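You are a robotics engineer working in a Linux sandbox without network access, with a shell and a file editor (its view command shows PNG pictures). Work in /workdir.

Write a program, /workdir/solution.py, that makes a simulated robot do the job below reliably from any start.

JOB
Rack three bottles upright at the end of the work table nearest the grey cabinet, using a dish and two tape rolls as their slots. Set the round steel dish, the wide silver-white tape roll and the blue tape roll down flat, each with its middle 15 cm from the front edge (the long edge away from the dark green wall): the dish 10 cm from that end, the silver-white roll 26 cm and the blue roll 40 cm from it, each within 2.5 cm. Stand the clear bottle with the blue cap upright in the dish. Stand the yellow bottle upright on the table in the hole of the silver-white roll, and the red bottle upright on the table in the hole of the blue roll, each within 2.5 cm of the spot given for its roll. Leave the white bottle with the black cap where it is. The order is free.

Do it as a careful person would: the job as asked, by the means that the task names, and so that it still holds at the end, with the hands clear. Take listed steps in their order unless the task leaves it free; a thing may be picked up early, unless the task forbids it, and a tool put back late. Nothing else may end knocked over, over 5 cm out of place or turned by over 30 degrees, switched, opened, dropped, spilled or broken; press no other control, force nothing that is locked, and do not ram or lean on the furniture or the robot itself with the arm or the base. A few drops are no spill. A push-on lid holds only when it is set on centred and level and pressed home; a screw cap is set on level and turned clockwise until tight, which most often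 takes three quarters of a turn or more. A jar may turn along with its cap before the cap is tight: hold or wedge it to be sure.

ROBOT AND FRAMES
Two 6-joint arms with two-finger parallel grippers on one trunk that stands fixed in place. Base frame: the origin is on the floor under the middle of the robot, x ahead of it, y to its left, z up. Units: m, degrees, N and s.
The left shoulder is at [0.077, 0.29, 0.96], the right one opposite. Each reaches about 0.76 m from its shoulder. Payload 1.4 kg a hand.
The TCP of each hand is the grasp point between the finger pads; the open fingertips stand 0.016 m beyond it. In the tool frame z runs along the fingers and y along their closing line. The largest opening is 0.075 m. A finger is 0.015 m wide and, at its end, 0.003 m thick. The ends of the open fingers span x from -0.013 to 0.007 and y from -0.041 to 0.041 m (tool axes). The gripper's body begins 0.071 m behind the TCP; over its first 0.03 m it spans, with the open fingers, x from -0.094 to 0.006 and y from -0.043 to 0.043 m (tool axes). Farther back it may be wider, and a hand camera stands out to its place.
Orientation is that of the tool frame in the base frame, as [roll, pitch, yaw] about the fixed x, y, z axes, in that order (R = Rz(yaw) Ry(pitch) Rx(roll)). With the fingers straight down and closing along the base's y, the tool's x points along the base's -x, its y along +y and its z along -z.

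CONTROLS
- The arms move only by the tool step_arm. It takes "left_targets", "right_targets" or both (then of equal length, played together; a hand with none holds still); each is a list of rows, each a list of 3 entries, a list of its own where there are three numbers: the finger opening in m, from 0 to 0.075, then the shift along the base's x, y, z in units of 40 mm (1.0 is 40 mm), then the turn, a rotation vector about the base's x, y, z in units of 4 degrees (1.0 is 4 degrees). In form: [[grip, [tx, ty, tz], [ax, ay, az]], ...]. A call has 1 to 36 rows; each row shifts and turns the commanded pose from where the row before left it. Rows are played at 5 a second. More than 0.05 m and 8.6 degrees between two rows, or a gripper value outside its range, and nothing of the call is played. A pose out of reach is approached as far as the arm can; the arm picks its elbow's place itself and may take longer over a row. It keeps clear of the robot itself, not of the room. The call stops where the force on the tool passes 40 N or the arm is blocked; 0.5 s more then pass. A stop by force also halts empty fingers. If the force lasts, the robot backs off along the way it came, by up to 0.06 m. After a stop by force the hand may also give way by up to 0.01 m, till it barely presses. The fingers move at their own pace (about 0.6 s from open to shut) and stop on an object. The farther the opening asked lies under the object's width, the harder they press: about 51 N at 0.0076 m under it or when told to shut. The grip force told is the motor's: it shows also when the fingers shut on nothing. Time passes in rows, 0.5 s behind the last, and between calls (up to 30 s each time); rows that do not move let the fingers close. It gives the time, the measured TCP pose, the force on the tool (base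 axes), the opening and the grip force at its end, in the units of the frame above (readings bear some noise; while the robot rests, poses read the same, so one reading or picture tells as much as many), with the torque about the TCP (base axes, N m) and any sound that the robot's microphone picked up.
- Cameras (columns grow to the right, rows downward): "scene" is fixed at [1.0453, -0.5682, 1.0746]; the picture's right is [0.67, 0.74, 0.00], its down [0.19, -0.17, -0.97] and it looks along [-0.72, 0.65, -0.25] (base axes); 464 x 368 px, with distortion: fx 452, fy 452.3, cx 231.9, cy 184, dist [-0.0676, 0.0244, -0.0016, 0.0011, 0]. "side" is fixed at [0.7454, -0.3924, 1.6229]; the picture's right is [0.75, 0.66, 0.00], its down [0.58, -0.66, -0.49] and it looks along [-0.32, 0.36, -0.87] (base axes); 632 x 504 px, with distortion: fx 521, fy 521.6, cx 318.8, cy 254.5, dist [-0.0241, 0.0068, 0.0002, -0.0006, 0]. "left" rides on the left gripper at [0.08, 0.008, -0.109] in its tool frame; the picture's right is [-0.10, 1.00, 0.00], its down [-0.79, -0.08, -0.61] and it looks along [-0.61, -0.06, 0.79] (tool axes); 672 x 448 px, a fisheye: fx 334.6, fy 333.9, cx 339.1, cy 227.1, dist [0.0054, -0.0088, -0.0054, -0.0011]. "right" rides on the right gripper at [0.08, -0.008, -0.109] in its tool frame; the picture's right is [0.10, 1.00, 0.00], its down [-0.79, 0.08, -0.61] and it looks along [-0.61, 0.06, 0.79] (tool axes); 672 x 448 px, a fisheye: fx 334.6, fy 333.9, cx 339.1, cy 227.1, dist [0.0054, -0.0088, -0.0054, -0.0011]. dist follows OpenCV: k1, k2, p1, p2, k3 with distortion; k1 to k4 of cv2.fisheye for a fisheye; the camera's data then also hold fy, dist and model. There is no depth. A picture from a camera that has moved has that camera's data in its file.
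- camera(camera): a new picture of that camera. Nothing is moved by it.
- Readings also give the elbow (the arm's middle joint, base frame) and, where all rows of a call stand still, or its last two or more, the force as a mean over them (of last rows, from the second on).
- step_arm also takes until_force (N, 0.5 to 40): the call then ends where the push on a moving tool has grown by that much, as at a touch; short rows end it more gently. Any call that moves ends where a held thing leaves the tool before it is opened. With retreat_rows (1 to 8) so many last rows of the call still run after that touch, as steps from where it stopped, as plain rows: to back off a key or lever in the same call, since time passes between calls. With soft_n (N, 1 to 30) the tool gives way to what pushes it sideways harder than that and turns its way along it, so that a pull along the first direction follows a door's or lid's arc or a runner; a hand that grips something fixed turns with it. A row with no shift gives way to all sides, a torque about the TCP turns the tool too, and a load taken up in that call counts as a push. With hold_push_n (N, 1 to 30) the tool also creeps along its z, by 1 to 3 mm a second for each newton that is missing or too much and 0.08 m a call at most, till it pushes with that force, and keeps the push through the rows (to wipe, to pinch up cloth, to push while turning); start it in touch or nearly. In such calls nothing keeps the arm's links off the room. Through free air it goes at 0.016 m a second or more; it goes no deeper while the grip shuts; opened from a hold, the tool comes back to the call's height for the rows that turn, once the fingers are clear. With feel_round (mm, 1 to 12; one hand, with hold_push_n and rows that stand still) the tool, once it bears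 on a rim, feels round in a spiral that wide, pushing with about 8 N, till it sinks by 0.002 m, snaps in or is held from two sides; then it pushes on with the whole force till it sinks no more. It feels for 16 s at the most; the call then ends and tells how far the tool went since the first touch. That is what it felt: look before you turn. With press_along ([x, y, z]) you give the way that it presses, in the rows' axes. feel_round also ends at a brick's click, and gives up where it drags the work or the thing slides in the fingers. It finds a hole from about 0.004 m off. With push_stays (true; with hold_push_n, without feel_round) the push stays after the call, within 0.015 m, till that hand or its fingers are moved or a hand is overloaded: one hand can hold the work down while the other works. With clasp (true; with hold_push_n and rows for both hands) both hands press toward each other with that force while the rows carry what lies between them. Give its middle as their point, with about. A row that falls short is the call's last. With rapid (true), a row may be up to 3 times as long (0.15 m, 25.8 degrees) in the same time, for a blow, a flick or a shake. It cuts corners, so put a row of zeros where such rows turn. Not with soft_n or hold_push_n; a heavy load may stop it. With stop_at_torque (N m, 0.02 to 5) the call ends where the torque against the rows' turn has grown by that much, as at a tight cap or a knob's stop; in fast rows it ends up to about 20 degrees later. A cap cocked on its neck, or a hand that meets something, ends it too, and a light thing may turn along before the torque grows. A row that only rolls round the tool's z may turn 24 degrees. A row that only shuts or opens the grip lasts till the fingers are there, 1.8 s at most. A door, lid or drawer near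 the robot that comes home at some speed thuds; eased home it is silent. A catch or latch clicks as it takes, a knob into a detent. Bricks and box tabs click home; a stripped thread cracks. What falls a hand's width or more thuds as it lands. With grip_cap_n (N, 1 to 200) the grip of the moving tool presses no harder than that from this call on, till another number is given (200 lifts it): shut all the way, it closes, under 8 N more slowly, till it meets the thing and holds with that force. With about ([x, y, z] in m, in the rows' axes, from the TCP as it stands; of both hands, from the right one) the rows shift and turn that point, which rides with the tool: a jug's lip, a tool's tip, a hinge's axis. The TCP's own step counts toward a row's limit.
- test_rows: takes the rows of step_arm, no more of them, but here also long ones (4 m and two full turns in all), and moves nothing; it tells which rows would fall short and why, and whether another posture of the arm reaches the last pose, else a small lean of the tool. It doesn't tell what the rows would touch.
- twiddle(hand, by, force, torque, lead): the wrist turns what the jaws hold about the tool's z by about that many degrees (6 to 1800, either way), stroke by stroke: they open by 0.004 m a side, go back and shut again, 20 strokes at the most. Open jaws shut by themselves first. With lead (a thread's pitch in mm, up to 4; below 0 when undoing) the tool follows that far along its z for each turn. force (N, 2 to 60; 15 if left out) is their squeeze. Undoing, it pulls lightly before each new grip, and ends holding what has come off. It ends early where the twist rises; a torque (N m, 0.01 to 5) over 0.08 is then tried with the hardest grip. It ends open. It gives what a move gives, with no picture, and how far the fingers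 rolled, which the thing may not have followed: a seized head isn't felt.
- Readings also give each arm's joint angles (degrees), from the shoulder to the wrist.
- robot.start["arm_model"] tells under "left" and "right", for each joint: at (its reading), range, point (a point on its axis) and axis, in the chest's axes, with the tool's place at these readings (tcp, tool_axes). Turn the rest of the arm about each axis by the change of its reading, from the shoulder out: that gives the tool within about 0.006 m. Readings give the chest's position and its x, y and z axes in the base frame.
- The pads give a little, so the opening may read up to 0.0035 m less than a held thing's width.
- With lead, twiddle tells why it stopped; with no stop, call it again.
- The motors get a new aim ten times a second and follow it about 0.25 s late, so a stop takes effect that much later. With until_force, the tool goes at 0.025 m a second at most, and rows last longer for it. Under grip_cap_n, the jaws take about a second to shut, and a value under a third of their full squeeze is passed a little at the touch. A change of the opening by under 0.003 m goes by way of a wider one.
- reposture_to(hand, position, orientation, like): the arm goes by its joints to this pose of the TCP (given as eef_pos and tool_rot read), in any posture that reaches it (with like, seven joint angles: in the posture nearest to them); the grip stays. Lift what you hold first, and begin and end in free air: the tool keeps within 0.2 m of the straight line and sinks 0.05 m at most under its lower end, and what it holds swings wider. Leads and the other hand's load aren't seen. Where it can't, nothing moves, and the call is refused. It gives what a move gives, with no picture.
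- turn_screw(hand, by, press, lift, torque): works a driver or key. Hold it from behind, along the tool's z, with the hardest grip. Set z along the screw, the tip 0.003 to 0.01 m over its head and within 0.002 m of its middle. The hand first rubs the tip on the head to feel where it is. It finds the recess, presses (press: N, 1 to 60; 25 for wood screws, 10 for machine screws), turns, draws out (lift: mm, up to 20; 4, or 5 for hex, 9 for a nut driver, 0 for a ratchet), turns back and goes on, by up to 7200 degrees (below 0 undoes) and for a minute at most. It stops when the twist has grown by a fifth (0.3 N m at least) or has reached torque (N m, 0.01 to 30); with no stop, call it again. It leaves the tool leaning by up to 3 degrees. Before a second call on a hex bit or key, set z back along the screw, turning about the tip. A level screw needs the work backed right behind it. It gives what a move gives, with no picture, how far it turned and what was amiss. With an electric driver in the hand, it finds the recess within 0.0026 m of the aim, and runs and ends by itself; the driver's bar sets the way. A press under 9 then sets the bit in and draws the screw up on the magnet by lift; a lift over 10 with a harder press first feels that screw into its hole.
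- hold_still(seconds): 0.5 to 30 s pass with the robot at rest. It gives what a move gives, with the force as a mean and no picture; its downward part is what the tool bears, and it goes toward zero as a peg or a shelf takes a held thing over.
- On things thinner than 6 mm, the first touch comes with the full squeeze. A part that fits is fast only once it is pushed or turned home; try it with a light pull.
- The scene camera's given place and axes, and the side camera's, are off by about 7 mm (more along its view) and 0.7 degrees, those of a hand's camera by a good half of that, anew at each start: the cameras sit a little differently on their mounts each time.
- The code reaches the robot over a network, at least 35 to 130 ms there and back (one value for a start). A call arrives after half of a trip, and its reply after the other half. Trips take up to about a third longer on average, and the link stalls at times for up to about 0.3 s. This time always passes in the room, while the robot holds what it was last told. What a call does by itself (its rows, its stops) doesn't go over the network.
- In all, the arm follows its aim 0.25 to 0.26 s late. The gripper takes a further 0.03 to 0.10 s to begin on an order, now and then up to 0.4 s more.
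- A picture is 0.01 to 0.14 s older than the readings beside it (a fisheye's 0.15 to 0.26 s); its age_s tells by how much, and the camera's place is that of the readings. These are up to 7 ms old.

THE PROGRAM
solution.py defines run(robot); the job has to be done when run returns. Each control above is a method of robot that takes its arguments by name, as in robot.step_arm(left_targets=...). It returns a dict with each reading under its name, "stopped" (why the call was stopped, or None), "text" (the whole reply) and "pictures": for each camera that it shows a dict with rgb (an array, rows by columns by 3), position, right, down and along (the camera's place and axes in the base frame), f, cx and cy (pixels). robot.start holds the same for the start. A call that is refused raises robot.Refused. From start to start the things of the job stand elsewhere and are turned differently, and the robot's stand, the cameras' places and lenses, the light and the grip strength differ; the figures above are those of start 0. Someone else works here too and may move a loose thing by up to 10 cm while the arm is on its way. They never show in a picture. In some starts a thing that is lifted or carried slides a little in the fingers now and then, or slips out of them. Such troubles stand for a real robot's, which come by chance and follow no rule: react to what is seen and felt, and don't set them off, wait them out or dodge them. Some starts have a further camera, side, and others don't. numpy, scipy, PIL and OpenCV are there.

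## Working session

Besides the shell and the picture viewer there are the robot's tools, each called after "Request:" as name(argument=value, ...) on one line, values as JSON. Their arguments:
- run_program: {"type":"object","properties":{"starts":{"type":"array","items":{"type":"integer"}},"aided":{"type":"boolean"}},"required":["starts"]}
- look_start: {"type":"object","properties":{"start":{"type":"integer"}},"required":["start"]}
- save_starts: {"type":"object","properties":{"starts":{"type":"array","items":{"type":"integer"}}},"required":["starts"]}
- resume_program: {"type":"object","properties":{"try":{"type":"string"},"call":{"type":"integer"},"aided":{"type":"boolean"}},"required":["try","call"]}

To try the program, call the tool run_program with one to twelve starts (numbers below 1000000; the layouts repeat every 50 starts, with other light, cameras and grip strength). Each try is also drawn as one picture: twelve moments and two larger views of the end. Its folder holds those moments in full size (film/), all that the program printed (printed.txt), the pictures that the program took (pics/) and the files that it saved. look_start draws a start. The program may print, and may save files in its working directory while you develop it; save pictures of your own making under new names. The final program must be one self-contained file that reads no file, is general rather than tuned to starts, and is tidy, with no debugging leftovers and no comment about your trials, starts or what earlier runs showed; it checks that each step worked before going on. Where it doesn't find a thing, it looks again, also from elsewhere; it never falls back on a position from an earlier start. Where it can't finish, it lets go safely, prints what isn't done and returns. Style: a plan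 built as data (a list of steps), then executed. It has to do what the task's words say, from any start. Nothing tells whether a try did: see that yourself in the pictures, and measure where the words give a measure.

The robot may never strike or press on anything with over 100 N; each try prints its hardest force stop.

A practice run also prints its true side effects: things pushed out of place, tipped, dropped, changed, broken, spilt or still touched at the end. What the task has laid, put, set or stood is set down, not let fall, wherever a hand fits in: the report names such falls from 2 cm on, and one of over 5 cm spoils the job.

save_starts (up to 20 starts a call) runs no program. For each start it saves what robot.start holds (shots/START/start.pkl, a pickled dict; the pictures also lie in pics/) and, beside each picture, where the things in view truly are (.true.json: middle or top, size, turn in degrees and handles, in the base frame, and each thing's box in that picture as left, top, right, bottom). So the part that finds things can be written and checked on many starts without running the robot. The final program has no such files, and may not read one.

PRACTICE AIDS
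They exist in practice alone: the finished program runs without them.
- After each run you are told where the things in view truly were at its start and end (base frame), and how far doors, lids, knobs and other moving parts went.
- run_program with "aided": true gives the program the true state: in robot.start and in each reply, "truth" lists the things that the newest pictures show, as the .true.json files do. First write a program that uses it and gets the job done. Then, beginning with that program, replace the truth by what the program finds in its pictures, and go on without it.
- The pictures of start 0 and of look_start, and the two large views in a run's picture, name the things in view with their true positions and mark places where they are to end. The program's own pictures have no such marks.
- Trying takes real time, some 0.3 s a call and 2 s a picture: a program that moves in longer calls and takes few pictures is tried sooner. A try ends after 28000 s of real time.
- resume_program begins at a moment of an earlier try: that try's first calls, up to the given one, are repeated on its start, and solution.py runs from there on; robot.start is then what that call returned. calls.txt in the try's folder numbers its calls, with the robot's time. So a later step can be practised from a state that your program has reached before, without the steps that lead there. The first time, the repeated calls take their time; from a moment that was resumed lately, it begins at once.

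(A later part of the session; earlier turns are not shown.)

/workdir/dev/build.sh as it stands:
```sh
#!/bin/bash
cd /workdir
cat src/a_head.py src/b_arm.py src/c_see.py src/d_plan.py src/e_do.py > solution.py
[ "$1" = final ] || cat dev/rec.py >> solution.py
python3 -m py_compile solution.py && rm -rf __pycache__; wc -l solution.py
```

```bash
cd /workdir && sed -n 298,345p src/c_see.py; cat src/d_plan.py
```

```text
            clear &= ~SHAPES[other].hides(carry(inv(pose), points), local(pose, eye), margin)
        return clear

    def drawing(self, view, name, change):
        """A body's edge points and directions and its paint spots and colours, in the camera's frame.

        Only what no thing hides is given; last comes the number of edge points before that choice.
        """
        camera = self.place(view.camera, change)
        eye, spots, colours = camera[:3, 3], np.zeros((0, 3)), np.zeros(0, int)
        places = {other: self.place(other, change) for other in self.known()}
        if name in SHAPES:
            shape, pose = SHAPES[name], places[name]
            points, directions, shows = shape.outline(local(pose, eye))
            lines = [(points[shows], directions[shows])]
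            shows = shape.spots_show(local(pose, eye))
            spots, colours = shape.spots[shows], shape.colours[shows]
        elif name == "table":
            pose = self.place(name, change)
            lines = [FRONT_EDGE, END_EDGE] + [FRONT_UNDERSIDE] * int(local(pose, eye)[0] < 0)
        else:
            pose, places = self.tool(view.camera, change), {}
            lines = [along_line(beside_pad(edge, self.arms[view.camera].gap, side), 0.003)
                     for edge in FINGER_EDGES for side in (-1, 1)]
        points, directions = map(np.vstack, zip(*lines))
        edge_clear, spot_clear = (self.unhidden(name, carry(pose, p), eye, places) for p in (points, spots))
        seen = inv(camera) @ pose
        return (carry(seen, points[edge_clear]), rotate(seen, directions[edge_clear]),
                carry(seen, spots[spot_clear]), colours[spot_clear], len(points))

    def flow(self, view, name, points, change):
        """How the pixels of a body's points move with the state: an array [point, 2, state]."""
        camera = self.place(view.camera, change)
        twists = (self.twists(name, self.holder.get(name, view.camera), change)
                  - self.twists(view.camera, self.holder[view.camera], change))
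        slopes = (view.pixels(points[:, None] + 1e-5 * camera[:3, :3]) - view.pixels(points)[:, None]) / 1e-5
        slopes = np.swapaxes(slopes, 1, 2)
        return np.concatenate([slopes, np.cross(carry(camera, points)[:, None], slopes)], -1) @ twists.T

    # -- fitting

    def rough_fit(self, view, names, change, rounds):
        """Try random states within the filter's doubt and keep the one that suits the picture best."""
        values, vectors = np.linalg.eigh(self.covariance)
        root = vectors * np.sqrt(values.clip(0))
        for scale, radius in rounds:
            trials = scale * self.random.standard_normal((1500, self.size)) @ root.T
            trials[0] = 0


# ---------------------------------------------------------------- grasps

# A hold, in the thing's frame: distance from its axis, height of the grasp point, height at which the
# tapering pads are centred, lean of the wall, opening before, width held, cost, and pitches of the tool.
Hold = namedtuple("Hold", "radius height level lean opening width cost pitches")
Grasp = namedtuple("Grasp", "tool opening width cost")

FROM_ABOVE = (0, 10, 20, 30, 40)
FROM_THE_SIDE = (-90, -70, -55, 55, 70, 85, 100, 115)    # for a bottle that has fallen over
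SMALL_BOTTLE_HOLDS = [Hold(0, 0.086, 0.086, 0, WIDE_OPEN, 0.044, 0, FROM_ABOVE),
                      Hold(0, 0.128, 0.123, 0, 0.054, 0.024, 0.3, FROM_ABOVE),
                      Hold(0, 0.080, 0.080, 0, 0.068, 0.044, 1, FROM_THE_SIDE),
                      Hold(0, 0.122, 0.122, 0, 0.050, 0.024, 1.4, FROM_THE_SIDE)]
HOLDS = {
    "dish": [Hold(0.0715, 0.037, 0.041, 22, 0.036, 0.003, 0, FROM_ABOVE)],
    "silver roll": [Hold(0.046, 0.037, 0.048, 0, 0.055, 0.022, 0, FROM_ABOVE)],
    "blue roll": [Hold(0.046, 0.022, 0.025, 0, 0.052, 0.020, 0, FROM_ABOVE)],
    "clear bottle": [Hold(0, 0.165, 0.163, 0, 0.066, 0.030, 0, FROM_ABOVE),
                     Hold(0, 0.096, 0.096, 0, WIDE_OPEN, 0.064, 1, FROM_THE_SIDE),
                     Hold(0, 0.162, 0.162, 0, 0.058, 0.030, 1.8, FROM_THE_SIDE)],
    "yellow bottle": SMALL_BOTTLE_HOLDS,
    "red bottle": SMALL_BOTTLE_HOLDS,
}
SPINS = frame(turn(np.arange(0, 360, 15)[:, None] * DEG * Z), np.zeros(3))
LIFT = 0.05
LEAST_CLEARANCE = 0.006


def grasps_of(hold):
    for pitch, side in itertools.product(hold.pitches, (1, -1) if hold.radius else (1,)):
        pad_middle = np.copysign(0.0065, pitch) + (hold.level - hold.height) * np.tan((17.5 - pitch) * DEG)
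        axes = turn(-side * hold.lean * DEG * X) @ turn(-pitch * DEG * Y) @ FINGERS_DOWN
        yield Grasp(frame(axes, (-pad_middle, side * hold.radius, hold.height)), hold.opening, hold.width,
                    hold.cost + min(0.3 * ((pitch - 10) / 30) ** 2, 0.8))


GRASPS = {name: [grasp for hold in holds for grasp in grasps_of(hold)] for name, holds in HOLDS.items()}


def strain(arm, tools):
    """Cost of the postures that reach tool poses and lift from them; infinite out of reach."""
    joints, slack = arm.solve(tools), arm.slack(np.array([tools, shift(LIFT * Z) @ tools]))
    cramp = 0.2 * ramp(slack.min(0), 8 * DEG, 0) + 2 * (slack[1] < 0)
    twist = 0.04 * joints[..., 5] ** 2 + 0.3 * (joints[..., 4] - 90 * DEG) ** 2
    return np.where(slack[0] > 0, cramp + twist, np.inf)


def clearance(tools, balls, layout):
    """The least distance between balls that ride on the tool and the things of a layout."""
    least = np.ones(tools.shape[:-2])
    for name, pose in layout.items():
        distances = SHAPES[name].distance(carry(inv(pose) @ tools, balls[..., :3])) - balls[..., 3]
        least = np.minimum(least, distances.min(-1))
    return least


def altitude(tools, balls):
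    """The least height over the table of balls that ride on the tool."""
    return (carry(tools, balls[..., :3])[..., 2] - balls[..., 3]).min(-1) - TABLE_HEIGHT


def tightness(room):
    return np.where(room > LEAST_CLEARANCE, 1.5 * ramp(room, 0.03, 0) ** 2, np.inf)


def straying(tools, balls, table):
    """Cost of coming near the robot's trunk, or low over the back of the table, where tools lie."""
    points, radii = carry(tools, balls[..., :3]), balls[..., 3]
    across, _, height = np.moveaxis(local(table, points), -1, 0)
    from_tools, from_trunk = np.maximum(0.28 - across, height - 0.04) - radii, points[..., 0] - 0.14 - radii
    return ramp(from_tools.min(-1), 0.015, -0.03) + 3 * ramp(from_trunk.min(-1), 0.015, -0.12)


def fouling(tools, balls, pose):
    """Infinite where the hand would meet the table, or have one finger under the thing at this pose."""
    askew = abs(tools[..., 2, 1] - (inv(pose) @ tools)[..., 2, 1]) > 0.3
    return np.where(askew | (altitude(tools, balls) < 0.002), np.inf, 0)


# ---------------------------------------------------------------- the plan

# A spot: distances from the table's front edge and from its end, and the room that a toppled thing takes besides.
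Spot = namedtuple("Spot", "from_front from_end sprawl", defaults=[0])
Step = namedtuple("Step", "thing hand grasp spot")

GOALS = {name: Spot(FROM_FRONT, FROM_END[SLOT_OF.get(name, name)]) for name in JOB}


def spare_spots(name, lying):
    sprawls = (0, SHAPES[name].height / 2) if lying and name in SLOT_OF else (0,)
    return [Spot(from_front, cm / 100, sprawl)
            for sprawl in sprawls for from_front in (0.09, 0.13, 0.17, 0.2) for cm in range(26, 80, 4)]


def separation(a, b):
    return np.hypot(a.from_front - b.from_front, a.from_end - b.from_end)


def spot_of(scene, name):
    pose, shape = scene.place(name), SHAPES[name]
    across, off_end, _ = local(scene.pose["table"], (pose @ shift(shape.middle))[:3, 3])
    return Spot(across, -off_end, 0 if upright(pose) or scene.holder[name] else shape.height / 2)


def spots_of(scene):
    return {name: spot_of(scene, name) for name in scene.layout() if "table" in scene.pose}


def slot_at(name, spot):
    """The slot that a thing goes into at this spot, if any."""
    return SLOT_OF.get(name) if spot == GOALS[name] else None


def pose_at(scene, name, spot):
    """How a thing is put at a spot: upright, or lying along the front edge."""
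    slot, shape = slot_at(name, spot), SHAPES[name]
    pose = scene.pose["table"] @ shift((spot.from_front, -spot.from_end, SHAPES[slot].floor if slot else 0))
    return pose @ frame(turn(-90 * DEG * X), shape.radius * Z) @ shift(-shape.middle) if spot.sprawl else pose


def leeway(name):
    """How far from its spot a thing may be left; in the dish, any place on its floor will do."""
    return 0.034 if SLOT_OF.get(name) == "dish" else 0.017


def unfinished(spots):
    """The things of the job that are not yet where they belong."""
    def home(name):
        return name in spots and not spots[name].sprawl and separation(spots[name], GOALS[name]) < leeway(name)

    return [name for name in JOB if not (home(name) and home(SLOT_OF.get(name, name)))]


def vacant(name, spot, spots):
    """Whether a thing fits at a spot among the others."""
    slot, own = slot_at(name, spot), SHAPES[name].radius + spot.sprawl
    return slot not in unfinished(spots) and all(
        separation(spot, at) > own + SHAPES[other].radius + at.sprawl + LEAST_CLEARANCE
        for other, at in spots.items() if other not in (name, slot))


def hindrance(name, spot, spots):
    """Cost of the things that stand in the way when one is carried straight to a spot."""
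    line = np.linspace(spots[name][:2], spot[:2], 20)
    return sum(4 * SHAPES[other].height
               * ramp(norm(line - at[:2], axis=1).min() - SHAPES[name].radius - SHAPES[other].radius, 0.04, -0.08)
               for other, at in spots.items() if other not in (name, slot_at(name, spot)))


def make_plan(scene, failures):
    """The cheapest list of steps that finishes the job, or as much of it as can be done.

    Grasps like those of the steps in failures cost more, so that another way gets tried.
    """
    present = spots_of(scene)

    def pose(name, spot):
        return scene.pose[name] if spot == present[name] else pose_at(scene, name, spot)

    @cache
    def hands_at(name, spot):
        return (np.array([pose(name, spot) @ SPINS @ grasp.tool for grasp in GRASPS[name]]),
                np.array([[gripper_balls(grasp.opening)] for grasp in GRASPS[name]]))

    @cache
    def effort(hand, name, spot):
        tools, balls = hands_at(name, spot)
        like = sum(ramp(norm(tools - pose(name, spot) @ step.grasp.tool, axis=(-1, -2)), 0.8, 0)
                   for step in failures if (step.thing, step.hand) == (name, hand))
        return (strain(scene.arms[hand], tools) + straying(tools, balls, scene.pose["table"])
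                + fouling(tools, balls, pose(name, spot)) + 0.1 * like ** 2)

    @cache
    def room(name, spot, other, at):
        return clearance(*hands_at(name, spot), {other: pose(other, at)})

    def handling(hand, name, spot, spots):
        """Cost of each grasp and spin for having the thing in the hand at this spot."""
        costs = effort(hand, name, spot)
        if costs.min() < np.inf and len(spots) > 1:
            rooms = [room(name, spot, other, at) for other, at in spots.items() if other != name]
            costs = costs + tightness(np.min(rooms, 0))
        return costs

    def single(name, spot, spots):
        for hand in HANDS if vacant(name, spot, spots) else ():
            placing = handling(hand, name, spot, spots).min(1) + [grasp.cost for grasp in GRASPS[name]]
            costs = handling(hand, name, spots[name], spots) + placing[:, None]
            kind, spin = np.unravel_index(costs.argmin(), costs.shape)
            if costs.min() < np.inf:
                grasp = GRASPS[name][kind]
                step = Step(name, hand, grasp._replace(tool=SPINS[spin] @ grasp.tool), spot)
                yield 1 + costs.min() + hindrance(name, spot, spots), [step]

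    def deliveries(name, spots):
        """Ways to the goal: in one go, or else by a spare spot where either hand takes it up anew."""
        ways = list(single(name, GOALS[name], spots))
        if vacant(name, GOALS[name], spots) and all(cost > 2.5 for cost, _ in ways):
            ways += [(cost + more, first + second) for spot in spare_spots(name, spots[name].sprawl)
                     for cost, first in single(name, spot, spots)
                     for more, second in single(name, GOALS[name], {**spots, name: spot})]
        return ways

    def asides(name, spots):
        rack = {slot: GOALS[slot] for slot in FROM_END}
        return [way for spot in spare_spots(name, False) if vacant(name, spot, rack)
                for way in single(name, spot, spots)]

    def burdened(name, spots):
        """Whether another thing stands in it or leans on it."""
        own = pose(name, spots[name])
        return upright(own) and any(
            apart(pose(other, at) @ shift(SHAPES[other].shell), own).min() < SHAPES[name].radius - 0.008
            for other, at in spots.items() if other != name)

    @cache
    def finish(layout, detours):
        spots = dict(layout)
        movable = [name for name in JOB if name in scene.known() and not burdened(name, spots)]
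        choices = [deliveries(name, spots) for name in unfinished(spots) if name in movable]
        if detours and set(unfinished(spots)) & set(scene.known()) and not any(choices):
            choices, detours = [asides(name, spots) for name in movable], detours - 1
        plans = [(20 * len(unfinished(spots)), [])]
        for cost, steps in (min(ways, key=lambda way: way[0]) for ways in choices if ways):
            more, rest = finish(tuple({**spots, steps[-1].thing: steps[-1].spot}.items()), detours)
            plans.append((cost + more, steps + rest))
        return min(plans, key=lambda plan: plan[0])

    return finish(tuple(present.items()), 2)[1]


def setting_down(scene, hand, spot, opening):
    """Cost of each spin for setting down at a spot what the hand holds, just as it holds it."""
    arm, name, balls = scene.arms[hand], scene.load(hand), gripper_balls(opening)
    pose = pose_at(scene, name, spot)
    tools = pose @ SPINS @ inv(scene.pose[name])
    beyond_reach = 3 - arm.slack(tools) + 20 * norm(arm.reach(tools) - tools, axis=(1, 2))
    return (np.minimum(strain(arm, tools), beyond_reach) + straying(tools, balls, scene.pose["table"])
            + np.minimum(fouling(tools, balls, pose), 20) + tightness(clearance(tools, balls, scene.layout())))


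def refuge(scene, hand):
    """The handiest free spot for what the hand holds."""
    name, spots = scene.load(hand), spots_of(scene)
    below = spot_of(scene, name)
    choices = [GOALS[name], *spare_spots(name, True)]
    choices += [below] * bool(0.025 < below.from_front < 0.3 - SHAPES[name].radius)

    def trouble(spot):
        handling = setting_down(scene, hand, spot, scene.arms[hand].gap + 0.03).min()
        return not vacant(name, spot, spots), handling + 10 * separation(spot, below) + 50 * spot.sprawl

    return min(choices, key=trouble)
```

```bash
cd /workdir && cat src/e_do.py; cat dev/rec.py; cat dev/sum.py
```

```text
# ---------------------------------------------------------------- ways through the air

CRUISE = TABLE_HEIGHT + 0.24
CLIMBS = np.array([0, 0.012, 0.025, 0.04, 0.06, 0.08, 0.1, 0.125, 0.15, 0.175, 0.2, 0.23])
BERTH = 0.03    # room to keep from all things on the way


def lookout(x, y, heading):
    return frame(turn(heading * DEG * Z) @ turn(-12 * DEG * Y) @ FINGERS_DOWN, (x, y, CRUISE + 0.02))


PARKED = {"left": lookout(0.24, 0.51, 45), "right": lookout(0.24, -0.51, -45)}
LOOKOUTS = [("left", lookout(0.31, 0.27, 0)), ("right", lookout(0.31, -0.18, 0)), ("left", lookout(0.33, 0.06, -10)),
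            ("right", lookout(0.42, -0.3, 35)), ("left", lookout(0.44, 0.25, -55)), ("right", lookout(0.44, -0.05, 60))]


def lookout_before(tool):
    """A lookout from which the hand sees where it is going."""
    heading = np.arctan2(-tool[0, 1], tool[1, 1])
    return lookout(tool[0, 3] - 0.05 * np.cos(heading), tool[1, 3] - 0.05 * np.sin(heading), heading / DEG)


def straight(start, goal, count=8):
    part = np.linspace(0, 1, count)[:, None]
    return frame(turn(part * turn_between(start, goal)) @ start[:3, :3],
                 start[:3, 3] + part * (goal[:3, 3] - start[:3, 3]))


def arches(arm, start, goal, lowest):
    """Many rows of tool poses that go up, across and down to a goal, of various heights and bulges."""
    spin = np.diff(arm.solve(arm.reach(np.array([start, goal]))), axis=0)[0] @ arm.axes[:, 2] * Z
    rest = turn_between(start, turn(-spin) @ goal[:3, :3])
    part = np.r_[np.zeros(5), np.linspace(0, 1, 25), np.ones(5)][:, None]
    rise = np.r_[np.arange(5) / 5, np.ones(25), np.arange(5)[::-1] / 5][:, None]
    line = start[:3, 3] + part * (goal[:3, 3] - start[:3, 3])
    sideways = np.cross(Z, line[-1] - line[0])
    bulges = [0 * line] + [size * sideways * np.sin(np.pi * skewed)
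                           for size in (-0.4, -0.28, -0.18, -0.09, 0.09, 0.18, 0.28, 0.4)
                           for skewed in (part, part ** 2, (1 - part) ** 2)]
    levels = max(lowest, line[:, 2].min()) + CLIMBS
    return frame(turn(part * spin) @ turn(part * rest) @ start[:3, :3],
                 [line + bulge + rise * np.maximum(level - line[:, 2:], 0) * Z
                  for level in levels[(levels < CRUISE + 0.17) | (CLIMBS == 0)] for bulge in bulges])


def route(scene, hand, goal, lowest):
    """Tool poses that lead to a goal: within reach, well clear of all things, short and low."""
    arm, start, load = scene.arms[hand], scene.tool(hand), scene.load(hand)
    ways = arches(arm, start, goal, lowest)
    tools, balls = arm.reach(ways), gripper_balls(max(arm.gap, arm.grip))
    slack = arm.slack(tools)
    costs = (norm(np.diff(ways[..., :3, 3], axis=1), axis=-1).sum(-1)
             + 10 * ramp(slack.min(-1), -9 * DEG, -15 * DEG) + 0.3 * ramp(slack, 4 * DEG, -8 * DEG).mean(-1)
             + norm(tools - ways, axis=(-1, -2)).max(-1) * (0.5 if load else 0.1))
    if load:
        shell = carry(scene.pose[load], SHAPES[load].shell)
        balls = np.vstack([balls, np.c_[shell, np.full(len(shell), 0.003)]])
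        across, _, height = np.moveaxis(local(scene.pose["table"], (tools @ scene.pose[load])[..., :3, 3]), -1, 0)
        costs += 3 * height.mean(-1) + 5 * ramp(across, 0.07, -0.02).mean(-1)
    if "table" in scene.pose:
        costs += straying(tools, balls, scene.pose["table"]).max(-1)
    room = np.minimum(clearance(tools, balls, scene.layout()), altitude(tools, balls) + 0.01)
    wanted = np.minimum(room[:, :1] + 0.4 * apart(ways, start), room[:, -1:] + 0.4 * apart(ways, goal))
    lack = np.maximum(np.minimum(wanted, BERTH) - room, 0)
    best = (costs + 30 * lack.mean(-1) + 30 * lack.max(-1) + 20 * ramp(room[:, 5:-5].min(-1), 0.012, -0.03)).argmin()
    if room[best, 5:-5].min() < min(0.003, room[best, 0]):
        raise Upset(f"the {hand} hand has no clear way")
    return tools[best]


# ---------------------------------------------------------------- doing

class Worker:
    """Moves the arms through the steps of a plan and checks what comes of each."""

    def __init__(self, robot):
        self.robot = robot
        self.arms = {hand: Arm(hand, robot.start) for hand in HANDS}
        self.scene = Scene(self.arms, robot.start["pictures"])
        self.bare_support = 0.0    # the upward force read by an empty hand that has come down in free air
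        self.fixed_cameras = [camera for camera in robot.start["pictures"] if camera not in HANDS]
        for camera in (*self.fixed_cameras, *HANDS):
            self.scene.observe(camera, robot.start["pictures"][camera])

    # -- moving

    def play(self, hand, rows, **options):
        """Play rows of (shift, turn) as far as the arm can follow them, then let it come to rest."""
        rows = [[self.arms[hand].grip, (step / 0.04).tolist(), (twist / (4 * DEG)).tolist()]
                for step, twist in [*rows, *np.zeros((3, 2, 3))]]
        for first in range(0, len(rows), 36):
            reply = self.robot.step_arm(**{hand + "_targets": rows[first:first + 36]}, **options)
            for arm in self.arms.values():
                arm.read(reply)
            if reply["stopped"] or any("out of reach" in key for key in reply):
                self.arms[hand].lag = np.zeros(6)
                break
        if reply["stopped"]:
            raise Upset(f"the {hand} arm {reply['stopped']}")

    def follow(self, hand, poses, pace, **options):
        """Go through true tool poses at pace (m a row), starting and ending gently."""
        arm = self.arms[hand]
        joints = np.vstack([arm.joints, arm.aim(arm.reach(poses[1:]))])
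        tools = arm.tool(joints)
        lengths = np.maximum(norm(np.diff(tools[:, :3, 3], axis=0), axis=1),
                             0.3 * norm(turn_between(tools[:-1], tools[1:]), axis=1))
        progress = np.r_[0, np.cumsum(lengths + 1e-9)]
        count = int(progress[-1] / pace) + 3
        speed = np.minimum(np.minimum(np.arange(count) + 1, count - np.arange(count)), 3)
        marks = np.r_[0, np.cumsum(speed)] / speed.sum() * progress[-1]
        aims = arm.lead(np.transpose([np.interp(marks, progress, joint) for joint in joints.T]))
        self.play(hand, zip(np.diff(aims[:, :3, 3], axis=0), turn_between(aims[:-1], aims[1:])), **options)

    def height_over(self, hand, pose):
        return self.scene.tool(hand)[2, 3] - pose[2, 3]

    def travel(self, hand, goal, lowest=TABLE_HEIGHT):
        for _ in range(3):
            self.follow(hand, route(self.scene, hand, goal, lowest), 0.02 if self.scene.load(hand) else 0.03)
            if max(apart(self.scene.tool(hand), goal), abs(self.height_over(hand, goal))) < 0.03:
                return
        raise Upset(f"the {hand} hand does not get where it is sent")

    def slide(self, hand, goal, **options):
        self.follow(hand, straight(self.scene.tool(hand), goal), 0.012, **options)

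    def centre(self, hand, goal, tolerance):
        """Go level to above a pose, again and again while the soft joints lag behind."""
        for _ in range(3):
            here = self.scene.tool(hand)
            if apart(here, goal) > tolerance or norm(turn_between(here, goal)) > 2.5 * DEG:
                self.slide(hand, shift(self.height_over(hand, goal) * Z) @ goal)
            if apart(self.scene.tool(hand), goal) < tolerance:
                return
        if apart(self.scene.tool(hand), goal) > tolerance + 0.006:
            raise Upset(f"the {hand} hand does not get over its mark")

    def sink(self, hand, goal, tolerance):
        for _ in range(3):
            if self.height_over(hand, goal) < tolerance:
                return
            self.slide(hand, goal, until_force=25)
            if self.arms[hand].support > 7:
                break
        if self.height_over(hand, goal) > tolerance + 0.005:
            raise Upset(f"the {hand} hand does not get down")

    def touch_down(self, hand, goal):
        """Lower a load by small steps until the table has taken its weight over."""
        self.sink(hand, goal, 0.004)
        for _ in range(6):
            if self.arms[hand].support > self.bare_support + 0.8:
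                break
            self.slide(hand, shift(-0.003 * Z) @ self.scene.tool(hand))

    def rise(self, hand, height):
        goal = shift(height * Z) @ self.scene.tool(hand)
        for _ in range(3):
            if self.height_over(hand, goal) < 0:
                self.slide(hand, shift(0.012 * Z) @ goal)

    def park(self, hand):
        if apart(self.scene.tool(hand), PARKED[hand]) > 0.05:
            self.travel(hand, PARKED[hand], CRUISE)

    def bring(self, hand, goal, opening):
        """Take an empty hand over the table, with the other one out of its way."""
        self.park(HANDS[hand == "left"])
        self.arms[hand].grip = opening
        self.travel(hand, goal, CRUISE)

    def set_grip(self, hand, opening):
        self.arms[hand].grip = opening
        self.play(hand, [])

    def let_go(self, hand, opening):
        """Open by degrees, so that neither finger drags the thing along."""
        name, gap = self.scene.load(hand), self.arms[hand].gap
        if name:
            self.scene.release(name)
        for width in (gap + 0.004, gap + 0.01, opening):
            self.set_grip(hand, min(width, WIDE_OPEN))

    # -- looking

    def look(self, *cameras):
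        for camera in cameras:
            self.scene.observe(camera, self.robot.camera(camera=camera)["pictures"][camera])

    def survey(self):
        """Look over the table, and from more and more places while something is not found."""
        for hand, pose in LOOKOUTS:
            self.bring(hand, pose, WIDE_OPEN)
            self.look(*self.fixed_cameras, hand)
            if "table" in self.scene.pose and not self.scene.missing:
                return
        if "table" not in self.scene.pose:
            raise Upset("the corner of the table is not to be seen")

    def expect(self, name, pose, tolerance):
        """The last picture has to show the thing at this pose."""
        seen = self.scene.place(name)
        turned = norm(seen[:3, 2] - pose[:3, 2]) > 12 * DEG
        if self.scene.sightings[name].match < Scene.DOUBTED or apart(seen, pose) > tolerance or turned:
            raise Upset(f"the {name} is not seen where it was expected")

    def expect_room(self, name, tool, opening):
        others = {other: pose for other, pose in self.scene.layout().items() if other != name}
        if clearance(tool, gripper_balls(opening), others) < LEAST_CLEARANCE / 2:
            raise Upset(f"there is no room for the hand beside the {name}")

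    def holds(self, hand):
        return self.arms[hand].grip == 0 and self.arms[hand].gap > 0.001

    def clear_of(self, name):
        """The height of the grasp point at which the fingers are clear over a thing."""
        return carry(self.scene.place(name), SHAPES[name].shell)[:, 2].max() + 0.04

    # -- one step

    def pick(self, name, hand, grasp):
        scene, arm, planned = self.scene, self.arms[hand], self.scene.place(name)

        def target(height=0.0):
            return shift(height * Z) @ scene.place(name) @ grasp.tool

        def look_again():
            self.look(hand)
            self.expect(name, planned, 0.02)
            self.expect_room(name, target(), grasp.opening)

        self.bring(hand, lookout_before(target()), grasp.opening)
        look_again()
        self.travel(hand, target(self.clear_of(name) - target()[2, 3]))
        look_again()
        self.centre(hand, target(), min(0.005, (grasp.opening - grasp.width) / 4))
        self.sink(hand, target(0.006), 0.012)
        look_again()
        self.sink(hand, target(), 0.002)
        self.bare_support = np.clip(arm.support, 1.2, 2.5)
        self.centre(hand, target(), 0.003)
        self.set_grip(hand, 0.0)
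        width = arm.gap
        if not self.holds(hand) or abs(width - grasp.width) > 0.008:
            self.let_go(hand, grasp.opening)
            raise Upset(f"the fingers did not get hold of the {name}")
        scene.take(name, hand)
        gripped = inv(scene.pose[name])
        self.rise(hand, 0.012)
        self.look("scene", hand)
        slid = self.height_over(hand, scene.place(name) @ gripped) > 0.0065 or arm.gap < width - 0.0008
        if slid or not self.holds(hand) or scene.sightings[name].match < Scene.GONE:
            raise Upset(f"the {name} does not sit well in the fingers")

    def place(self, name, hand, spot):
        scene, slot = self.scene, slot_at(name, spot)
        opening = min(self.arms[hand].gap + 0.034, WIDE_OPEN)
        spin = SPINS[setting_down(scene, hand, spot, opening).argmin()]

        def destination():
            return scene.standing(name, scene.pose[slot][:2, 3]) if slot else pose_at(scene, name, spot)

        def target(height=0.0):
            return shift(height * Z) @ destination() @ spin @ inv(scene.pose[name])

        def check():
            if not self.holds(hand):
                raise Upset(f"the {name} has slipped out")
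            if slot in scene.missing or not vacant(name, spot, spots_of(scene)):
                raise Upset(f"the place for the {name} is not ready")
            self.expect_room(name, target(), opening)

        check()
        self.travel(hand, target(0.03 + (SHAPES[slot].height - SHAPES[slot].floor if slot else 0)))
        self.look(hand)
        check()
        self.centre(hand, target(), 0.005)
        self.sink(hand, target(0.012), 0.012)
        self.look(hand)
        check()
        self.centre(hand, target(), 0.004)
        self.touch_down(hand, target())
        self.let_go(hand, opening)
        self.look(hand)
        self.rise(hand, self.clear_of(name) - scene.tool(hand)[2, 3])
        self.look(hand)
        self.expect(name, destination(), leeway(name))

    def do(self, step):
        missing = set(self.scene.missing)
        self.pick(step.thing, step.hand, step.grasp)
        self.place(step.thing, step.hand, step.spot)
        for name in self.scene.missing - missing:
            raise Upset(f"the {name} is no longer where it was")

    def clear_hands(self):
        """Set down what a hand still holds, and raise the hands from the table."""
        for hand in HANDS:
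            name = self.scene.load(hand)
            if name and self.holds(hand):
                self.look(hand)
                self.place(name, hand, refuge(self.scene, hand))
            elif name:
                self.scene.lose(name)
            self.rise(hand, CRUISE - 0.03 - self.scene.tool(hand)[2, 3])

    def give_up(self):
        """Lower what a hand holds until it rests on whatever is under it, let go and draw back."""
        for hand, arm in self.arms.items():
            for _ in range(30 if self.holds(hand) else 0):
                if arm.support < 5:
                    self.slide(hand, shift(-0.01 * Z) @ self.scene.tool(hand))
            self.let_go(hand, arm.gap + 0.02)
            self.rise(hand, CRUISE - self.scene.tool(hand)[2, 3])


ROUNDS = 16


def run(robot):
    worker, failures = Worker(robot), []
    for _ in range(ROUNDS):
        step = None
        try:
            worker.clear_hands()
            worker.survey()
            plan = make_plan(worker.scene, failures)
            if not plan:
                break
            for step in plan:
                worker.do(step)
        except (Upset, robot.Refused) as upset:
            print("Planning again:", upset)
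            failures += [step] if step else []
    else:
        for ending in (worker.clear_hands, worker.give_up):
            with suppress(Upset, robot.Refused):
                ending()
    spots = spots_of(worker.scene)
    left = unfinished({name: spots[name] for name in worker.scene.known() if name in spots})
    print("Not done: " + ", ".join(left) if left else "All three bottles are racked.")


# ---------------------------------------------------------------- practice recorder
import pickle as _pickle, time as _time, traceback as _tb, copy as _copy
_NAMES={'steel parts dish':'dish','duct tape':'silver roll','masking tape':'blue roll','distilled water bottle':'clear bottle','guitar polish bottle':'yellow bottle','string cleaner bottle':'red bottle','fret polish bottle':'white bottle'}
_LOG=[];_ST={'n':0,'truth':{},'fresh':set()}
np.set_printoptions(suppress=True,linewidth=250,precision=1)
import builtins as _b
_OUT=open('trace.txt','w')
def _p(*a): _b.print(*a,file=_OUT)
def print(*a): _b.print(_ST['n'],*a);_p('!!',*a)
def _truth(r):
    if 'truth' in r:
        _ST['fresh']=set()
        for t in r['truth']:
            n=_NAMES.get(t['name'],'table' if t['name']=='work table' else None)
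            if n: _ST['truth'][n]=t;_ST['fresh'].add(n)
class _Robot:
    def __init__(s,r): s._r=r;s.start=r.start;s.Refused=r.Refused;_truth(r.start)
    def __getattr__(s,k):
        def call(**a):
            _ST['n']+=1
            r=getattr(s._r,k)(**a);_truth(r)
            if k!='camera':
                h='left' if 'left_targets' in a else 'right'
                rows=a.get(h+'_targets',[])
                d=np.sum([x[1] for x in rows],0)*40 if rows else 0
                _p('  %3d t=%5.1f %s n=%2d d=%s p=%s g=%.1f/%.1f gf=%.0f F=%s %s%s'%(_ST['n'],r['clock'],h[0],len(rows),d,np.array(r[h+'_eef_pos'])*1e3,r[h+'_finger_gap']*1e3,rows[0][0]*1e3 if rows else -1,r[h+'_gripper_force'],np.array(r.get(h+'_mean force',r[h+'_ft_force'])),'STOP '+str(r['stopped']) if r['stopped'] else '',
                      ' '.join('['+x+': '+str(r[x])+']' for x in r if not x.startswith(('left_','right_','chest','left joints','right joints')) and x not in('stopped','text','clock','truth','pictures'))))
            return r
        return call
_observe=Scene.observe
def _obs(s,camera,picture,*a,**k):
    ok,png=cv2.imencode('.png',np.asarray(picture['rgb']),[cv2.IMWRITE_PNG_COMPRESSION,1])
    ev=dict(kind='observe',n=_ST['n'],camera=camera,args=(a,k),picture={**picture,'rgb':png},arms={h:(x.joints.copy(),x.gap) for h,x in s.arms.items()},truth=dict(_ST['truth']),fresh=set(_ST['fresh']))
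    _LOG.append(ev);t=_time.process_time()
    out=_observe(s,camera,picture,*a,**k)
    txt=[]
    T=_ST['truth']
    for n in SHAPES:
        if n in s.missing: txt.append(n[:3]+' MISSING');continue
        g=s.sightings[n]
        if g.share<0.05: continue
        e=''
        if n in T and 'table' in T and 'table' in s.pose:
            c=local(s.pose['table'],carry(s.place(n),np.array([[0,0,T[n]['size'][2]/2]]))[0]);tc=T['table']['centre']
            e=' e=%d,%d,%d'%tuple(np.rint((c-(np.array(T[n]['centre'])-[tc[0]-0.5,tc[1]+0.855,0.76]))*1e3))
            if s.holder[n] or T[n].get('tilt'): e+=' tilt %.0f/%s'%(np.degrees(np.arccos(min(1,s.place(n)[2,2]))),T[n].get('tilt'))
        elif s.holder[n]: e=' tilt %.0f z=%.0f'%(np.degrees(np.arccos(min(1,s.place(n)[2,2]))),(s.place(n)[2,3]-0.76)*1e3)
        txt.append('%s%s %.1f/%.2f%s'%(n[:3],'*' if s.holder[n] else '',g.share,g.match,e))
    _p('  %3d LOOK %s %.1fs'%(_ST['n'],camera,_time.process_time()-t),' | '.join(txt),'| tab %.2f'%s.sightings['table'].match)
    return out
Scene.observe=_obs
def _wrap(name):
    f=getattr(Scene,name)
    def g(s,*a):
        _LOG.append(dict(kind=name,n=_ST['n'],args=a,arms={h:(x.joints.copy(),x.gap) for h,x in s.arms.items()}));return f(s,*a)
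    setattr(Scene,name,g)
for _n in('take','release','lose'):
    if hasattr(Scene,_n): _wrap(_n)
_follow=Worker.follow
def _follow2(s,hand,poses,pace,**o):
    a=s.arms[hand];q0=a.joints.copy();l0=a.lag.copy();want=a.aim(a.reach(poses[-1:]))[0]
    if pace>0.015 and s.scene.load(hand) and _SAB: _SAB(s,hand,poses,pace)
    _follow(s,hand,poses,pace,**o)
    e=(a.tool(a.joints)-a.tool(want))[:3,3]*1e3
    _LOG.append(dict(kind='move',n=_ST['n'],hand=hand,q0=q0,l0=l0,l1=a.lag.copy(),want=want,q=a.joints.copy(),load=s.scene.load(hand),e=e,pace=pace,support=a.support))
    if pace>0.015: _p('        err',e,'top %.0f'%((poses[:,2,3].max()-poses[0,2,3])*1e3))
Worker.follow=_follow2
_SAB=None
_do=Worker.do
def _do2(s,st):
    R=st.grasp.tool[:3,:3]
    _p('STEP',st.thing,st.hand,st.spot[:2],'p%d y%d o%d'%(np.degrees(np.arcsin(-R[2,0])),np.degrees(np.arctan2(-R[0,1],R[1,1])),st.grasp.opening*1e3))
    return _do(s,st)
Worker.do=_do2
_run=run
def run(robot):
    start={k:v for k,v in robot.start.items() if k!='pictures'}
    start['pictures']={c:{k:v for k,v in p.items() if k!='rgb'} for c,p in robot.start['pictures'].items()}
    _LOG.append(dict(kind='start',start=start))
    try: _run(_Robot(robot))
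    except Exception: print(_tb.format_exc())
    finally: _pickle.dump(_LOG,open('log.pkl','wb'));_OUT.close()
import sys,glob,pickle,numpy as np,re
for d in sorted(glob.glob('/workdir/runs/%s_*'%sys.argv[1]),key=lambda d:int(d.split('start')[1])):
    L=pickle.load(open(d+'/log.pkl','rb'));O=[e for e in L if e['kind']=='observe'];T=O[-1]['truth'];out=[]
    if T:
        c=T['table']['centre']
        for n,v in (('dish',.1),('clear bottle',.1),('silver roll',.26),('yellow bottle',.26),('blue roll',.4),('red bottle',.4)):
            p=T[n]['centre'];out.append('%s %d%s'%(n[:3],np.hypot(p[0]-c[0]+.35,p[1]-c[1]-.855+v)*1e3,'/t%d'%T[n]['tilt'] if T[n].get('tilt',0)>2 else ''))
    tr=open(d+'/trace.txt').read()
    print(d.split('/')[-1],'calls',O[-1]['n'],' '.join(out),'short',tr.count('out of reach'),'miss',len(re.findall('MISSING',tr)),'Fmax %.0f'%max(e['support'] for e in L if e['kind']=='move'),[l[3:].replace('Planning again: ','')[:70] for l in tr.split('\n') if l.startswith('!!') and 'racked' not in l])
```

```bash
cd /workdir && cat dev/fake.py; cat dev/p1.py; cat dev/p2.py; cat dev/common.py
```

```text
import sys,time;sys.path.insert(0,'/workdir/dev')
from mont import *
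exec(''.join(open('/workdir/src/'+f).read() for f in('a_head.py','b_arm.py','c_see.py','d_plan.py','e_do.py')))
exec(open('/workdir/dev/dbg.py').read())
np.set_printoptions(suppress=True,linewidth=250,precision=0)
class Fake:
    class Refused(Exception): pass
    def __init__(s,S,verbose):
        s.start=S;s.arms={h:Arm(h,S) for h in HANDS};s.T={h:a.tool(a.joints) for h,a in s.arms.items()};s.g={h:0.075 for h in HANDS};s.t=0;s.n=0;s.v=verbose;s.worst=9
    def step_arm(s,**a):
        s.n+=1
        for h in HANDS:
            zs=[];sl=[]
            for g,d,w in a.get(h+'_targets',[]):
                assert norm(d)*0.04<0.05 and norm(w)*4<8.6
                s.T[h]=frame(turn(np.array(w)*4*DEG)@s.T[h][:3,:3],s.T[h][:3,3]+np.array(d)*0.04);s.g[h]=g or W['w'];s.t+=0.2
                q=s.arms[h].solve(s.T[h]);sl.append(np.minimum(q-s.arms[h].low,s.arms[h].high-q).min());zs.append(s.T[h][2,3])
            if zs:
                s.worst=min(s.worst,min(sl))
                if s.v: print('  ',h,len(zs),s.T[h][:3,3]*1e3,'zmax %.0f slack %.0f'%(max(zs)*1e3-760,min(sl)/DEG),q/DEG)
                l=W['sc'].load(h)
                if l: W['top'][l]=max(W['top'].get(l,0),max(zs)-0.76-W['h'])
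        r={'stopped':None}
        for h in HANDS: r.update({h+'_eef_pos':s.T[h][:3,3],h+'_tool_rot':Rotation.from_matrix(s.T[h][:3,:3]).as_euler('xyz',degrees=True),h+'_finger_gap':s.g[h],h+'_ft_force':[0,0,4]})
        return r
    def camera(s,camera): return {'pictures':{camera:None}}
W={}
def obs(sc,c,p):
    W['sc']=sc
    if 'table' not in sc.pose:
        for n,p in th.items(): sc.lay(n,shift(p),0.01)
        sc.put('table',shift([*tb,0.76]),np.eye(6))
    sc.sightings={n:Sighting(1,1) for n in SHAPES}
Scene.observe=obs
do=Worker.do
def do2(s,st):
    W['w']=st.grasp.width;W['h']=st.grasp.tool[2,3]
    if len(starts)<3: print(st.thing,st.hand,st.spot)
    do(s,st)
Worker.do=do2
starts=eval(sys.argv[1])
for s in starts:
    S,T=load(s);th,tb=truthmap(T);t=time.time();f=Fake(S,len(starts)<3);W['top']={}
    run(f);print(s,'cpu %.1f'%(time.time()-t),'calls',f.n,'t %.0f'%f.t,'worst slack %.1f'%(f.worst/DEG),{k[:3]:round(v*1e3) for k,v in W['top'].items()})
import sys,time;sys.path.insert(0,'/workdir/dev')
from mont import *
exec(''.join(open('/workdir/src/'+f).read() for f in('a_head.py','b_arm.py','c_see.py')))
exec(open('/workdir/dev/dbg.py').read())
np.set_printoptions(suppress=True,linewidth=250,precision=1)
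cams=sys.argv[1].split(',');starts=eval(sys.argv[2]);ims=[]
for s in starts:
    S,T=load(s);th,tb=truthmap(T);t=time.time()
    arms={h:Arm(h,S) for h in HANDS};sc=Scene(arms,S['pictures'])
    for c in cams:
        sc.observe(c,S['pictures'][c])
        if len(starts)<4: ims.append(overlay(sc,c,S['pictures'][c]))
    E=np.array([sc.pose[n][:2,3]-th[n][:2] for n in sc.known()]);m=np.median(E,0) if len(E) else np.zeros(2)
    print('%2d %.1fs'%(s,time.time()-t),'common %5.1f %5.1f'%tuple(m*1e3),' '.join('%s %4.0f %.2f|'%(n[:3],norm(sc.pose[n][:2,3]-th[n][:2]-m)*1e3,sc.sightings[n].match) if n in sc.known() else n[:3]+' --------- |' for n in SHAPES),
      ((sc.pose['table'][:2,3]-tb-m)*1e3,'%.2f'%sc.sightings['table'].match) if 'table' in sc.pose else None,''.join(h[0] for h in sc.calibrated),(sc.error['left','offset'][3:]/DEG).round(),(sc.error['right','offset'][3:]/DEG).round())
if ims: mont(ims,3,'/tmp/m.png')
import sys,time;sys.path.insert(0,'/workdir/dev')
from mont import *
exec(''.join(open('/workdir/src/'+f).read() for f in('a_head.py','b_arm.py','c_see.py','d_plan.py')))
exec(open('/workdir/dev/dbg.py').read())
np.set_printoptions(suppress=True,linewidth=250,precision=1)
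for s in eval(sys.argv[1]):
    S,T=load(s);th,tb=truthmap(T);t=time.time()
    arms={h:Arm(h,S) for h in HANDS};sc=Scene(arms,S['pictures'])
    for n,p in th.items(): sc.lay(n,shift(p),0.01)
    sc.put('table',shift([*tb,0.76]),np.eye(6))
    P=make_plan(sc,[])
    def d(st):
        R=st.grasp.tool[:3,:3]; return '%s/%s%s[p%d y%d o%d]'%(st.thing[:3],st.hand[0],'' if st.spot==GOALS[st.thing] else str(st.spot[:2]),np.degrees(np.arcsin(-R[2,0])),np.degrees(np.arctan2(-R[0,1],R[1,1])),st.grasp.opening*1e3)
    print(s,'%.1fs'%(time.time()-t),len(P),' '.join(map(d,P)))
import pickle,json,glob,numpy as np,cv2
def load(s):
    d=pickle.load(open(f'/workdir/shots/{s}/start.pkl','rb'))
    T={}
    for f in glob.glob(f'/workdir/shots/{s}/pics/*.true.json'):
        for t in json.load(open(f))['things']:
            k=(t['name'],tuple(t.get('centre',t.get('top'))))
            T[k]=t
    return d,list(T.values())
def byname(T):
    return {t['name']:t for t in T}
```

```bash
cd /workdir && export OMP_NUM_THREADS=1 OPENBLAS_NUM_THREADS=1 && (timeout 550 python3 dev/fake.py "range(0,18)" > /tmp/f1.txt 2>&1 &  timeout 550 python3 dev/fake.py "range(18,36)" > /tmp/f2.txt 2>&1; wait); cat /tmp/f1.txt /tmp/f2.txt | grep -v racked; dev/build.sh
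```

```text
0 cpu 11.8 calls 115 t 216 worst slack -0.4 {'dis': 111, 'cle': 68, 'sil': 90, 'yel': 93, 'blu': 77, 'red': 62}
1 cpu 10.2 calls 105 t 193 worst slack 0.4 {'dis': 60, 'cle': 74, 'sil': 111, 'yel': 89, 'blu': 33, 'red': 61}
2 cpu 10.0 calls 112 t 197 worst slack 2.0 {'dis': 69, 'cle': 71, 'sil': 113, 'yel': 92, 'blu': 70, 'red': 70}
3 cpu 10.2 calls 110 t 196 worst slack 1.3 {'dis': 76, 'cle': 65, 'sil': 90, 'yel': 93, 'blu': 35, 'red': 55}
4 cpu 10.1 calls 103 t 189 worst slack 0.4 {'dis': 48, 'cle': 67, 'sil': 112, 'yel': 93, 'blu': 70, 'red': 56}
5 cpu 9.9 calls 112 t 201 worst slack 0.4 {'dis': 96, 'cle': 75, 'sil': 111, 'yel': 89, 'blu': 70, 'red': 56}
6 cpu 9.8 calls 111 t 196 worst slack 0.5 {'dis': 72, 'cle': 70, 'sil': 128, 'yel': 92, 'blu': 70, 'red': 70}
7 cpu 9.4 calls 112 t 197 worst slack 1.1 {'dis': 76, 'cle': 65, 'sil': 131, 'yel': 90, 'blu': 109, 'red': 73}
8 cpu 9.2 calls 96 t 175 worst slack -0.8 {'dis': 58, 'cle': 70, 'sil': 110, 'yel': 94, 'blu': 55, 'red': 60}
9 cpu 10.5 calls 121 t 210 worst slack 0.4 {'dis': 65, 'cle': 66, 'sil': 111, 'yel': 92, 'blu': 70, 'red': 72}
10 cpu 9.7 calls 114 t 206 worst slack 2.2 {'dis': 75, 'cle': 73, 'sil': 131, 'yel': 92, 'blu': 53, 'red': 70}
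11 cpu 11.3 calls 123 t 224 worst slack 1.2 {'dis': 77, 'cle': 72, 'sil': 115, 'yel': 95, 'blu': 52, 'red': 58}
12 cpu 9.9 calls 110 t 199 worst slack 1.1 {'dis': 75, 'cle': 71, 'sil': 89, 'yel': 95, 'blu': 53, 'red': 72}
13 cpu 9.9 calls 115 t 204 worst slack 1.5 {'dis': 75, 'cle': 68, 'sil': 70, 'yel': 94, 'blu': 40, 'red': 56}
14 cpu 9.1 calls 104 t 188 worst slack 1.7 {'dis': 74, 'cle': 70, 'sil': 85, 'yel': 95, 'blu': 90, 'red': 73}
15 cpu 10.0 calls 115 t 206 worst slack 0.4 {'dis': 95, 'cle': 72, 'sil': 131, 'yel': 92, 'blu': 53, 'red': 57}
16 cpu 12.7 calls 121 t 224 worst slack 1.4 {'dis': 54, 'cle': 69, 'sil': 70, 'yel': 94, 'blu': 34, 'red': 70}
17 cpu 12.1 calls 119 t 220 worst slack 1.0 {'dis': 65, 'cle': 73, 'sil': 70, 'yel': 94, 'blu': 77, 'red': 70}
18 cpu 8.8 calls 112 t 198 worst slack -0.8 {'dis': 75, 'cle': 69, 'sil': 156, 'yel': 91, 'blu': 107, 'red': 73}
19 cpu 8.9 calls 105 t 182 worst slack 2.2 {'dis': 96, 'cle': 69, 'sil': 135, 'yel': 91, 'blu': 71, 'red': 56}
20 cpu 9.2 calls 112 t 193 worst slack 0.2 {'dis': 55, 'cle': 71, 'sil': 128, 'yel': 88, 'blu': 70, 'red': 73}
21 cpu 9.5 calls 103 t 186 worst slack 0.5 {'dis': 92, 'cle': 72, 'sil': 111, 'yel': 95, 'blu': 70, 'red': 70}
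22 cpu 12.7 calls 122 t 219 worst slack 1.0 {'dis': 29, 'cle': 72, 'sil': 70, 'yel': 93, 'blu': 76, 'red': 73}
23 cpu 11.0 calls 109 t 197 worst slack 0.8 {'dis': 47, 'cle': 65, 'sil': 69, 'yel': 94, 'blu': 70, 'red': 56}
24 cpu 10.5 calls 116 t 208 worst slack 1.4 {'dis': 56, 'cle': 72, 'sil': 109, 'yel': 95, 'blu': 70, 'red': 72}
25 cpu 9.3 calls 101 t 181 worst slack 0.6 {'dis': 73, 'cle': 71, 'sil': 71, 'yel': 92, 'blu': 35, 'red': 55}
26 cpu 9.3 calls 109 t 191 worst slack 0.7 {'dis': 60, 'cle': 70, 'sil': 92, 'yel': 94, 'blu': 55, 'red': 55}
27 cpu 11.3 calls 124 t 220 worst slack 0.9 {'sil': 129, 'yel': 94, 'dis': 95, 'blu': 76, 'cle': 88, 'red': 60}
28 cpu 10.7 calls 113 t 207 worst slack 2.2 {'dis': 49, 'cle': 69, 'sil': 110, 'yel': 87, 'blu': 70, 'red': 56}
29 cpu 10.1 calls 101 t 187 worst slack 0.9 {'dis': 51, 'cle': 72, 'sil': 54, 'yel': 96, 'blu': 70, 'red': 57}
30 cpu 9.9 calls 95 t 179 worst slack 1.3 {'dis': 110, 'cle': 74, 'sil': 90, 'yel': 94, 'blu': 35, 'red': 55}
31 cpu 9.5 calls 102 t 189 worst slack 1.1 {'dis': 70, 'cle': 71, 'sil': 92, 'yel': 94, 'blu': 35, 'red': 55}
32 cpu 10.4 calls 113 t 201 worst slack 1.8 {'dis': 57, 'cle': 70, 'sil': 69, 'yel': 92, 'blu': 32, 'red': 73}
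33 cpu 10.7 calls 116 t 205 worst slack 1.6 {'dis': 75, 'cle': 71, 'sil': 109, 'yel': 90, 'blu': 33, 'red': 61}
34 cpu 10.7 calls 114 t 203 worst slack 0.6 {'dis': 71, 'cle': 70, 'sil': 70, 'yel': 92, 'blu': 53, 'red': 56}
35 cpu 9.7 calls 113 t 195 worst slack 0.6 {'dis': 91, 'cle': 83, 'sil': 91, 'yel': 91, 'blu': 90, 'red': 62}
1629 solution.py
```

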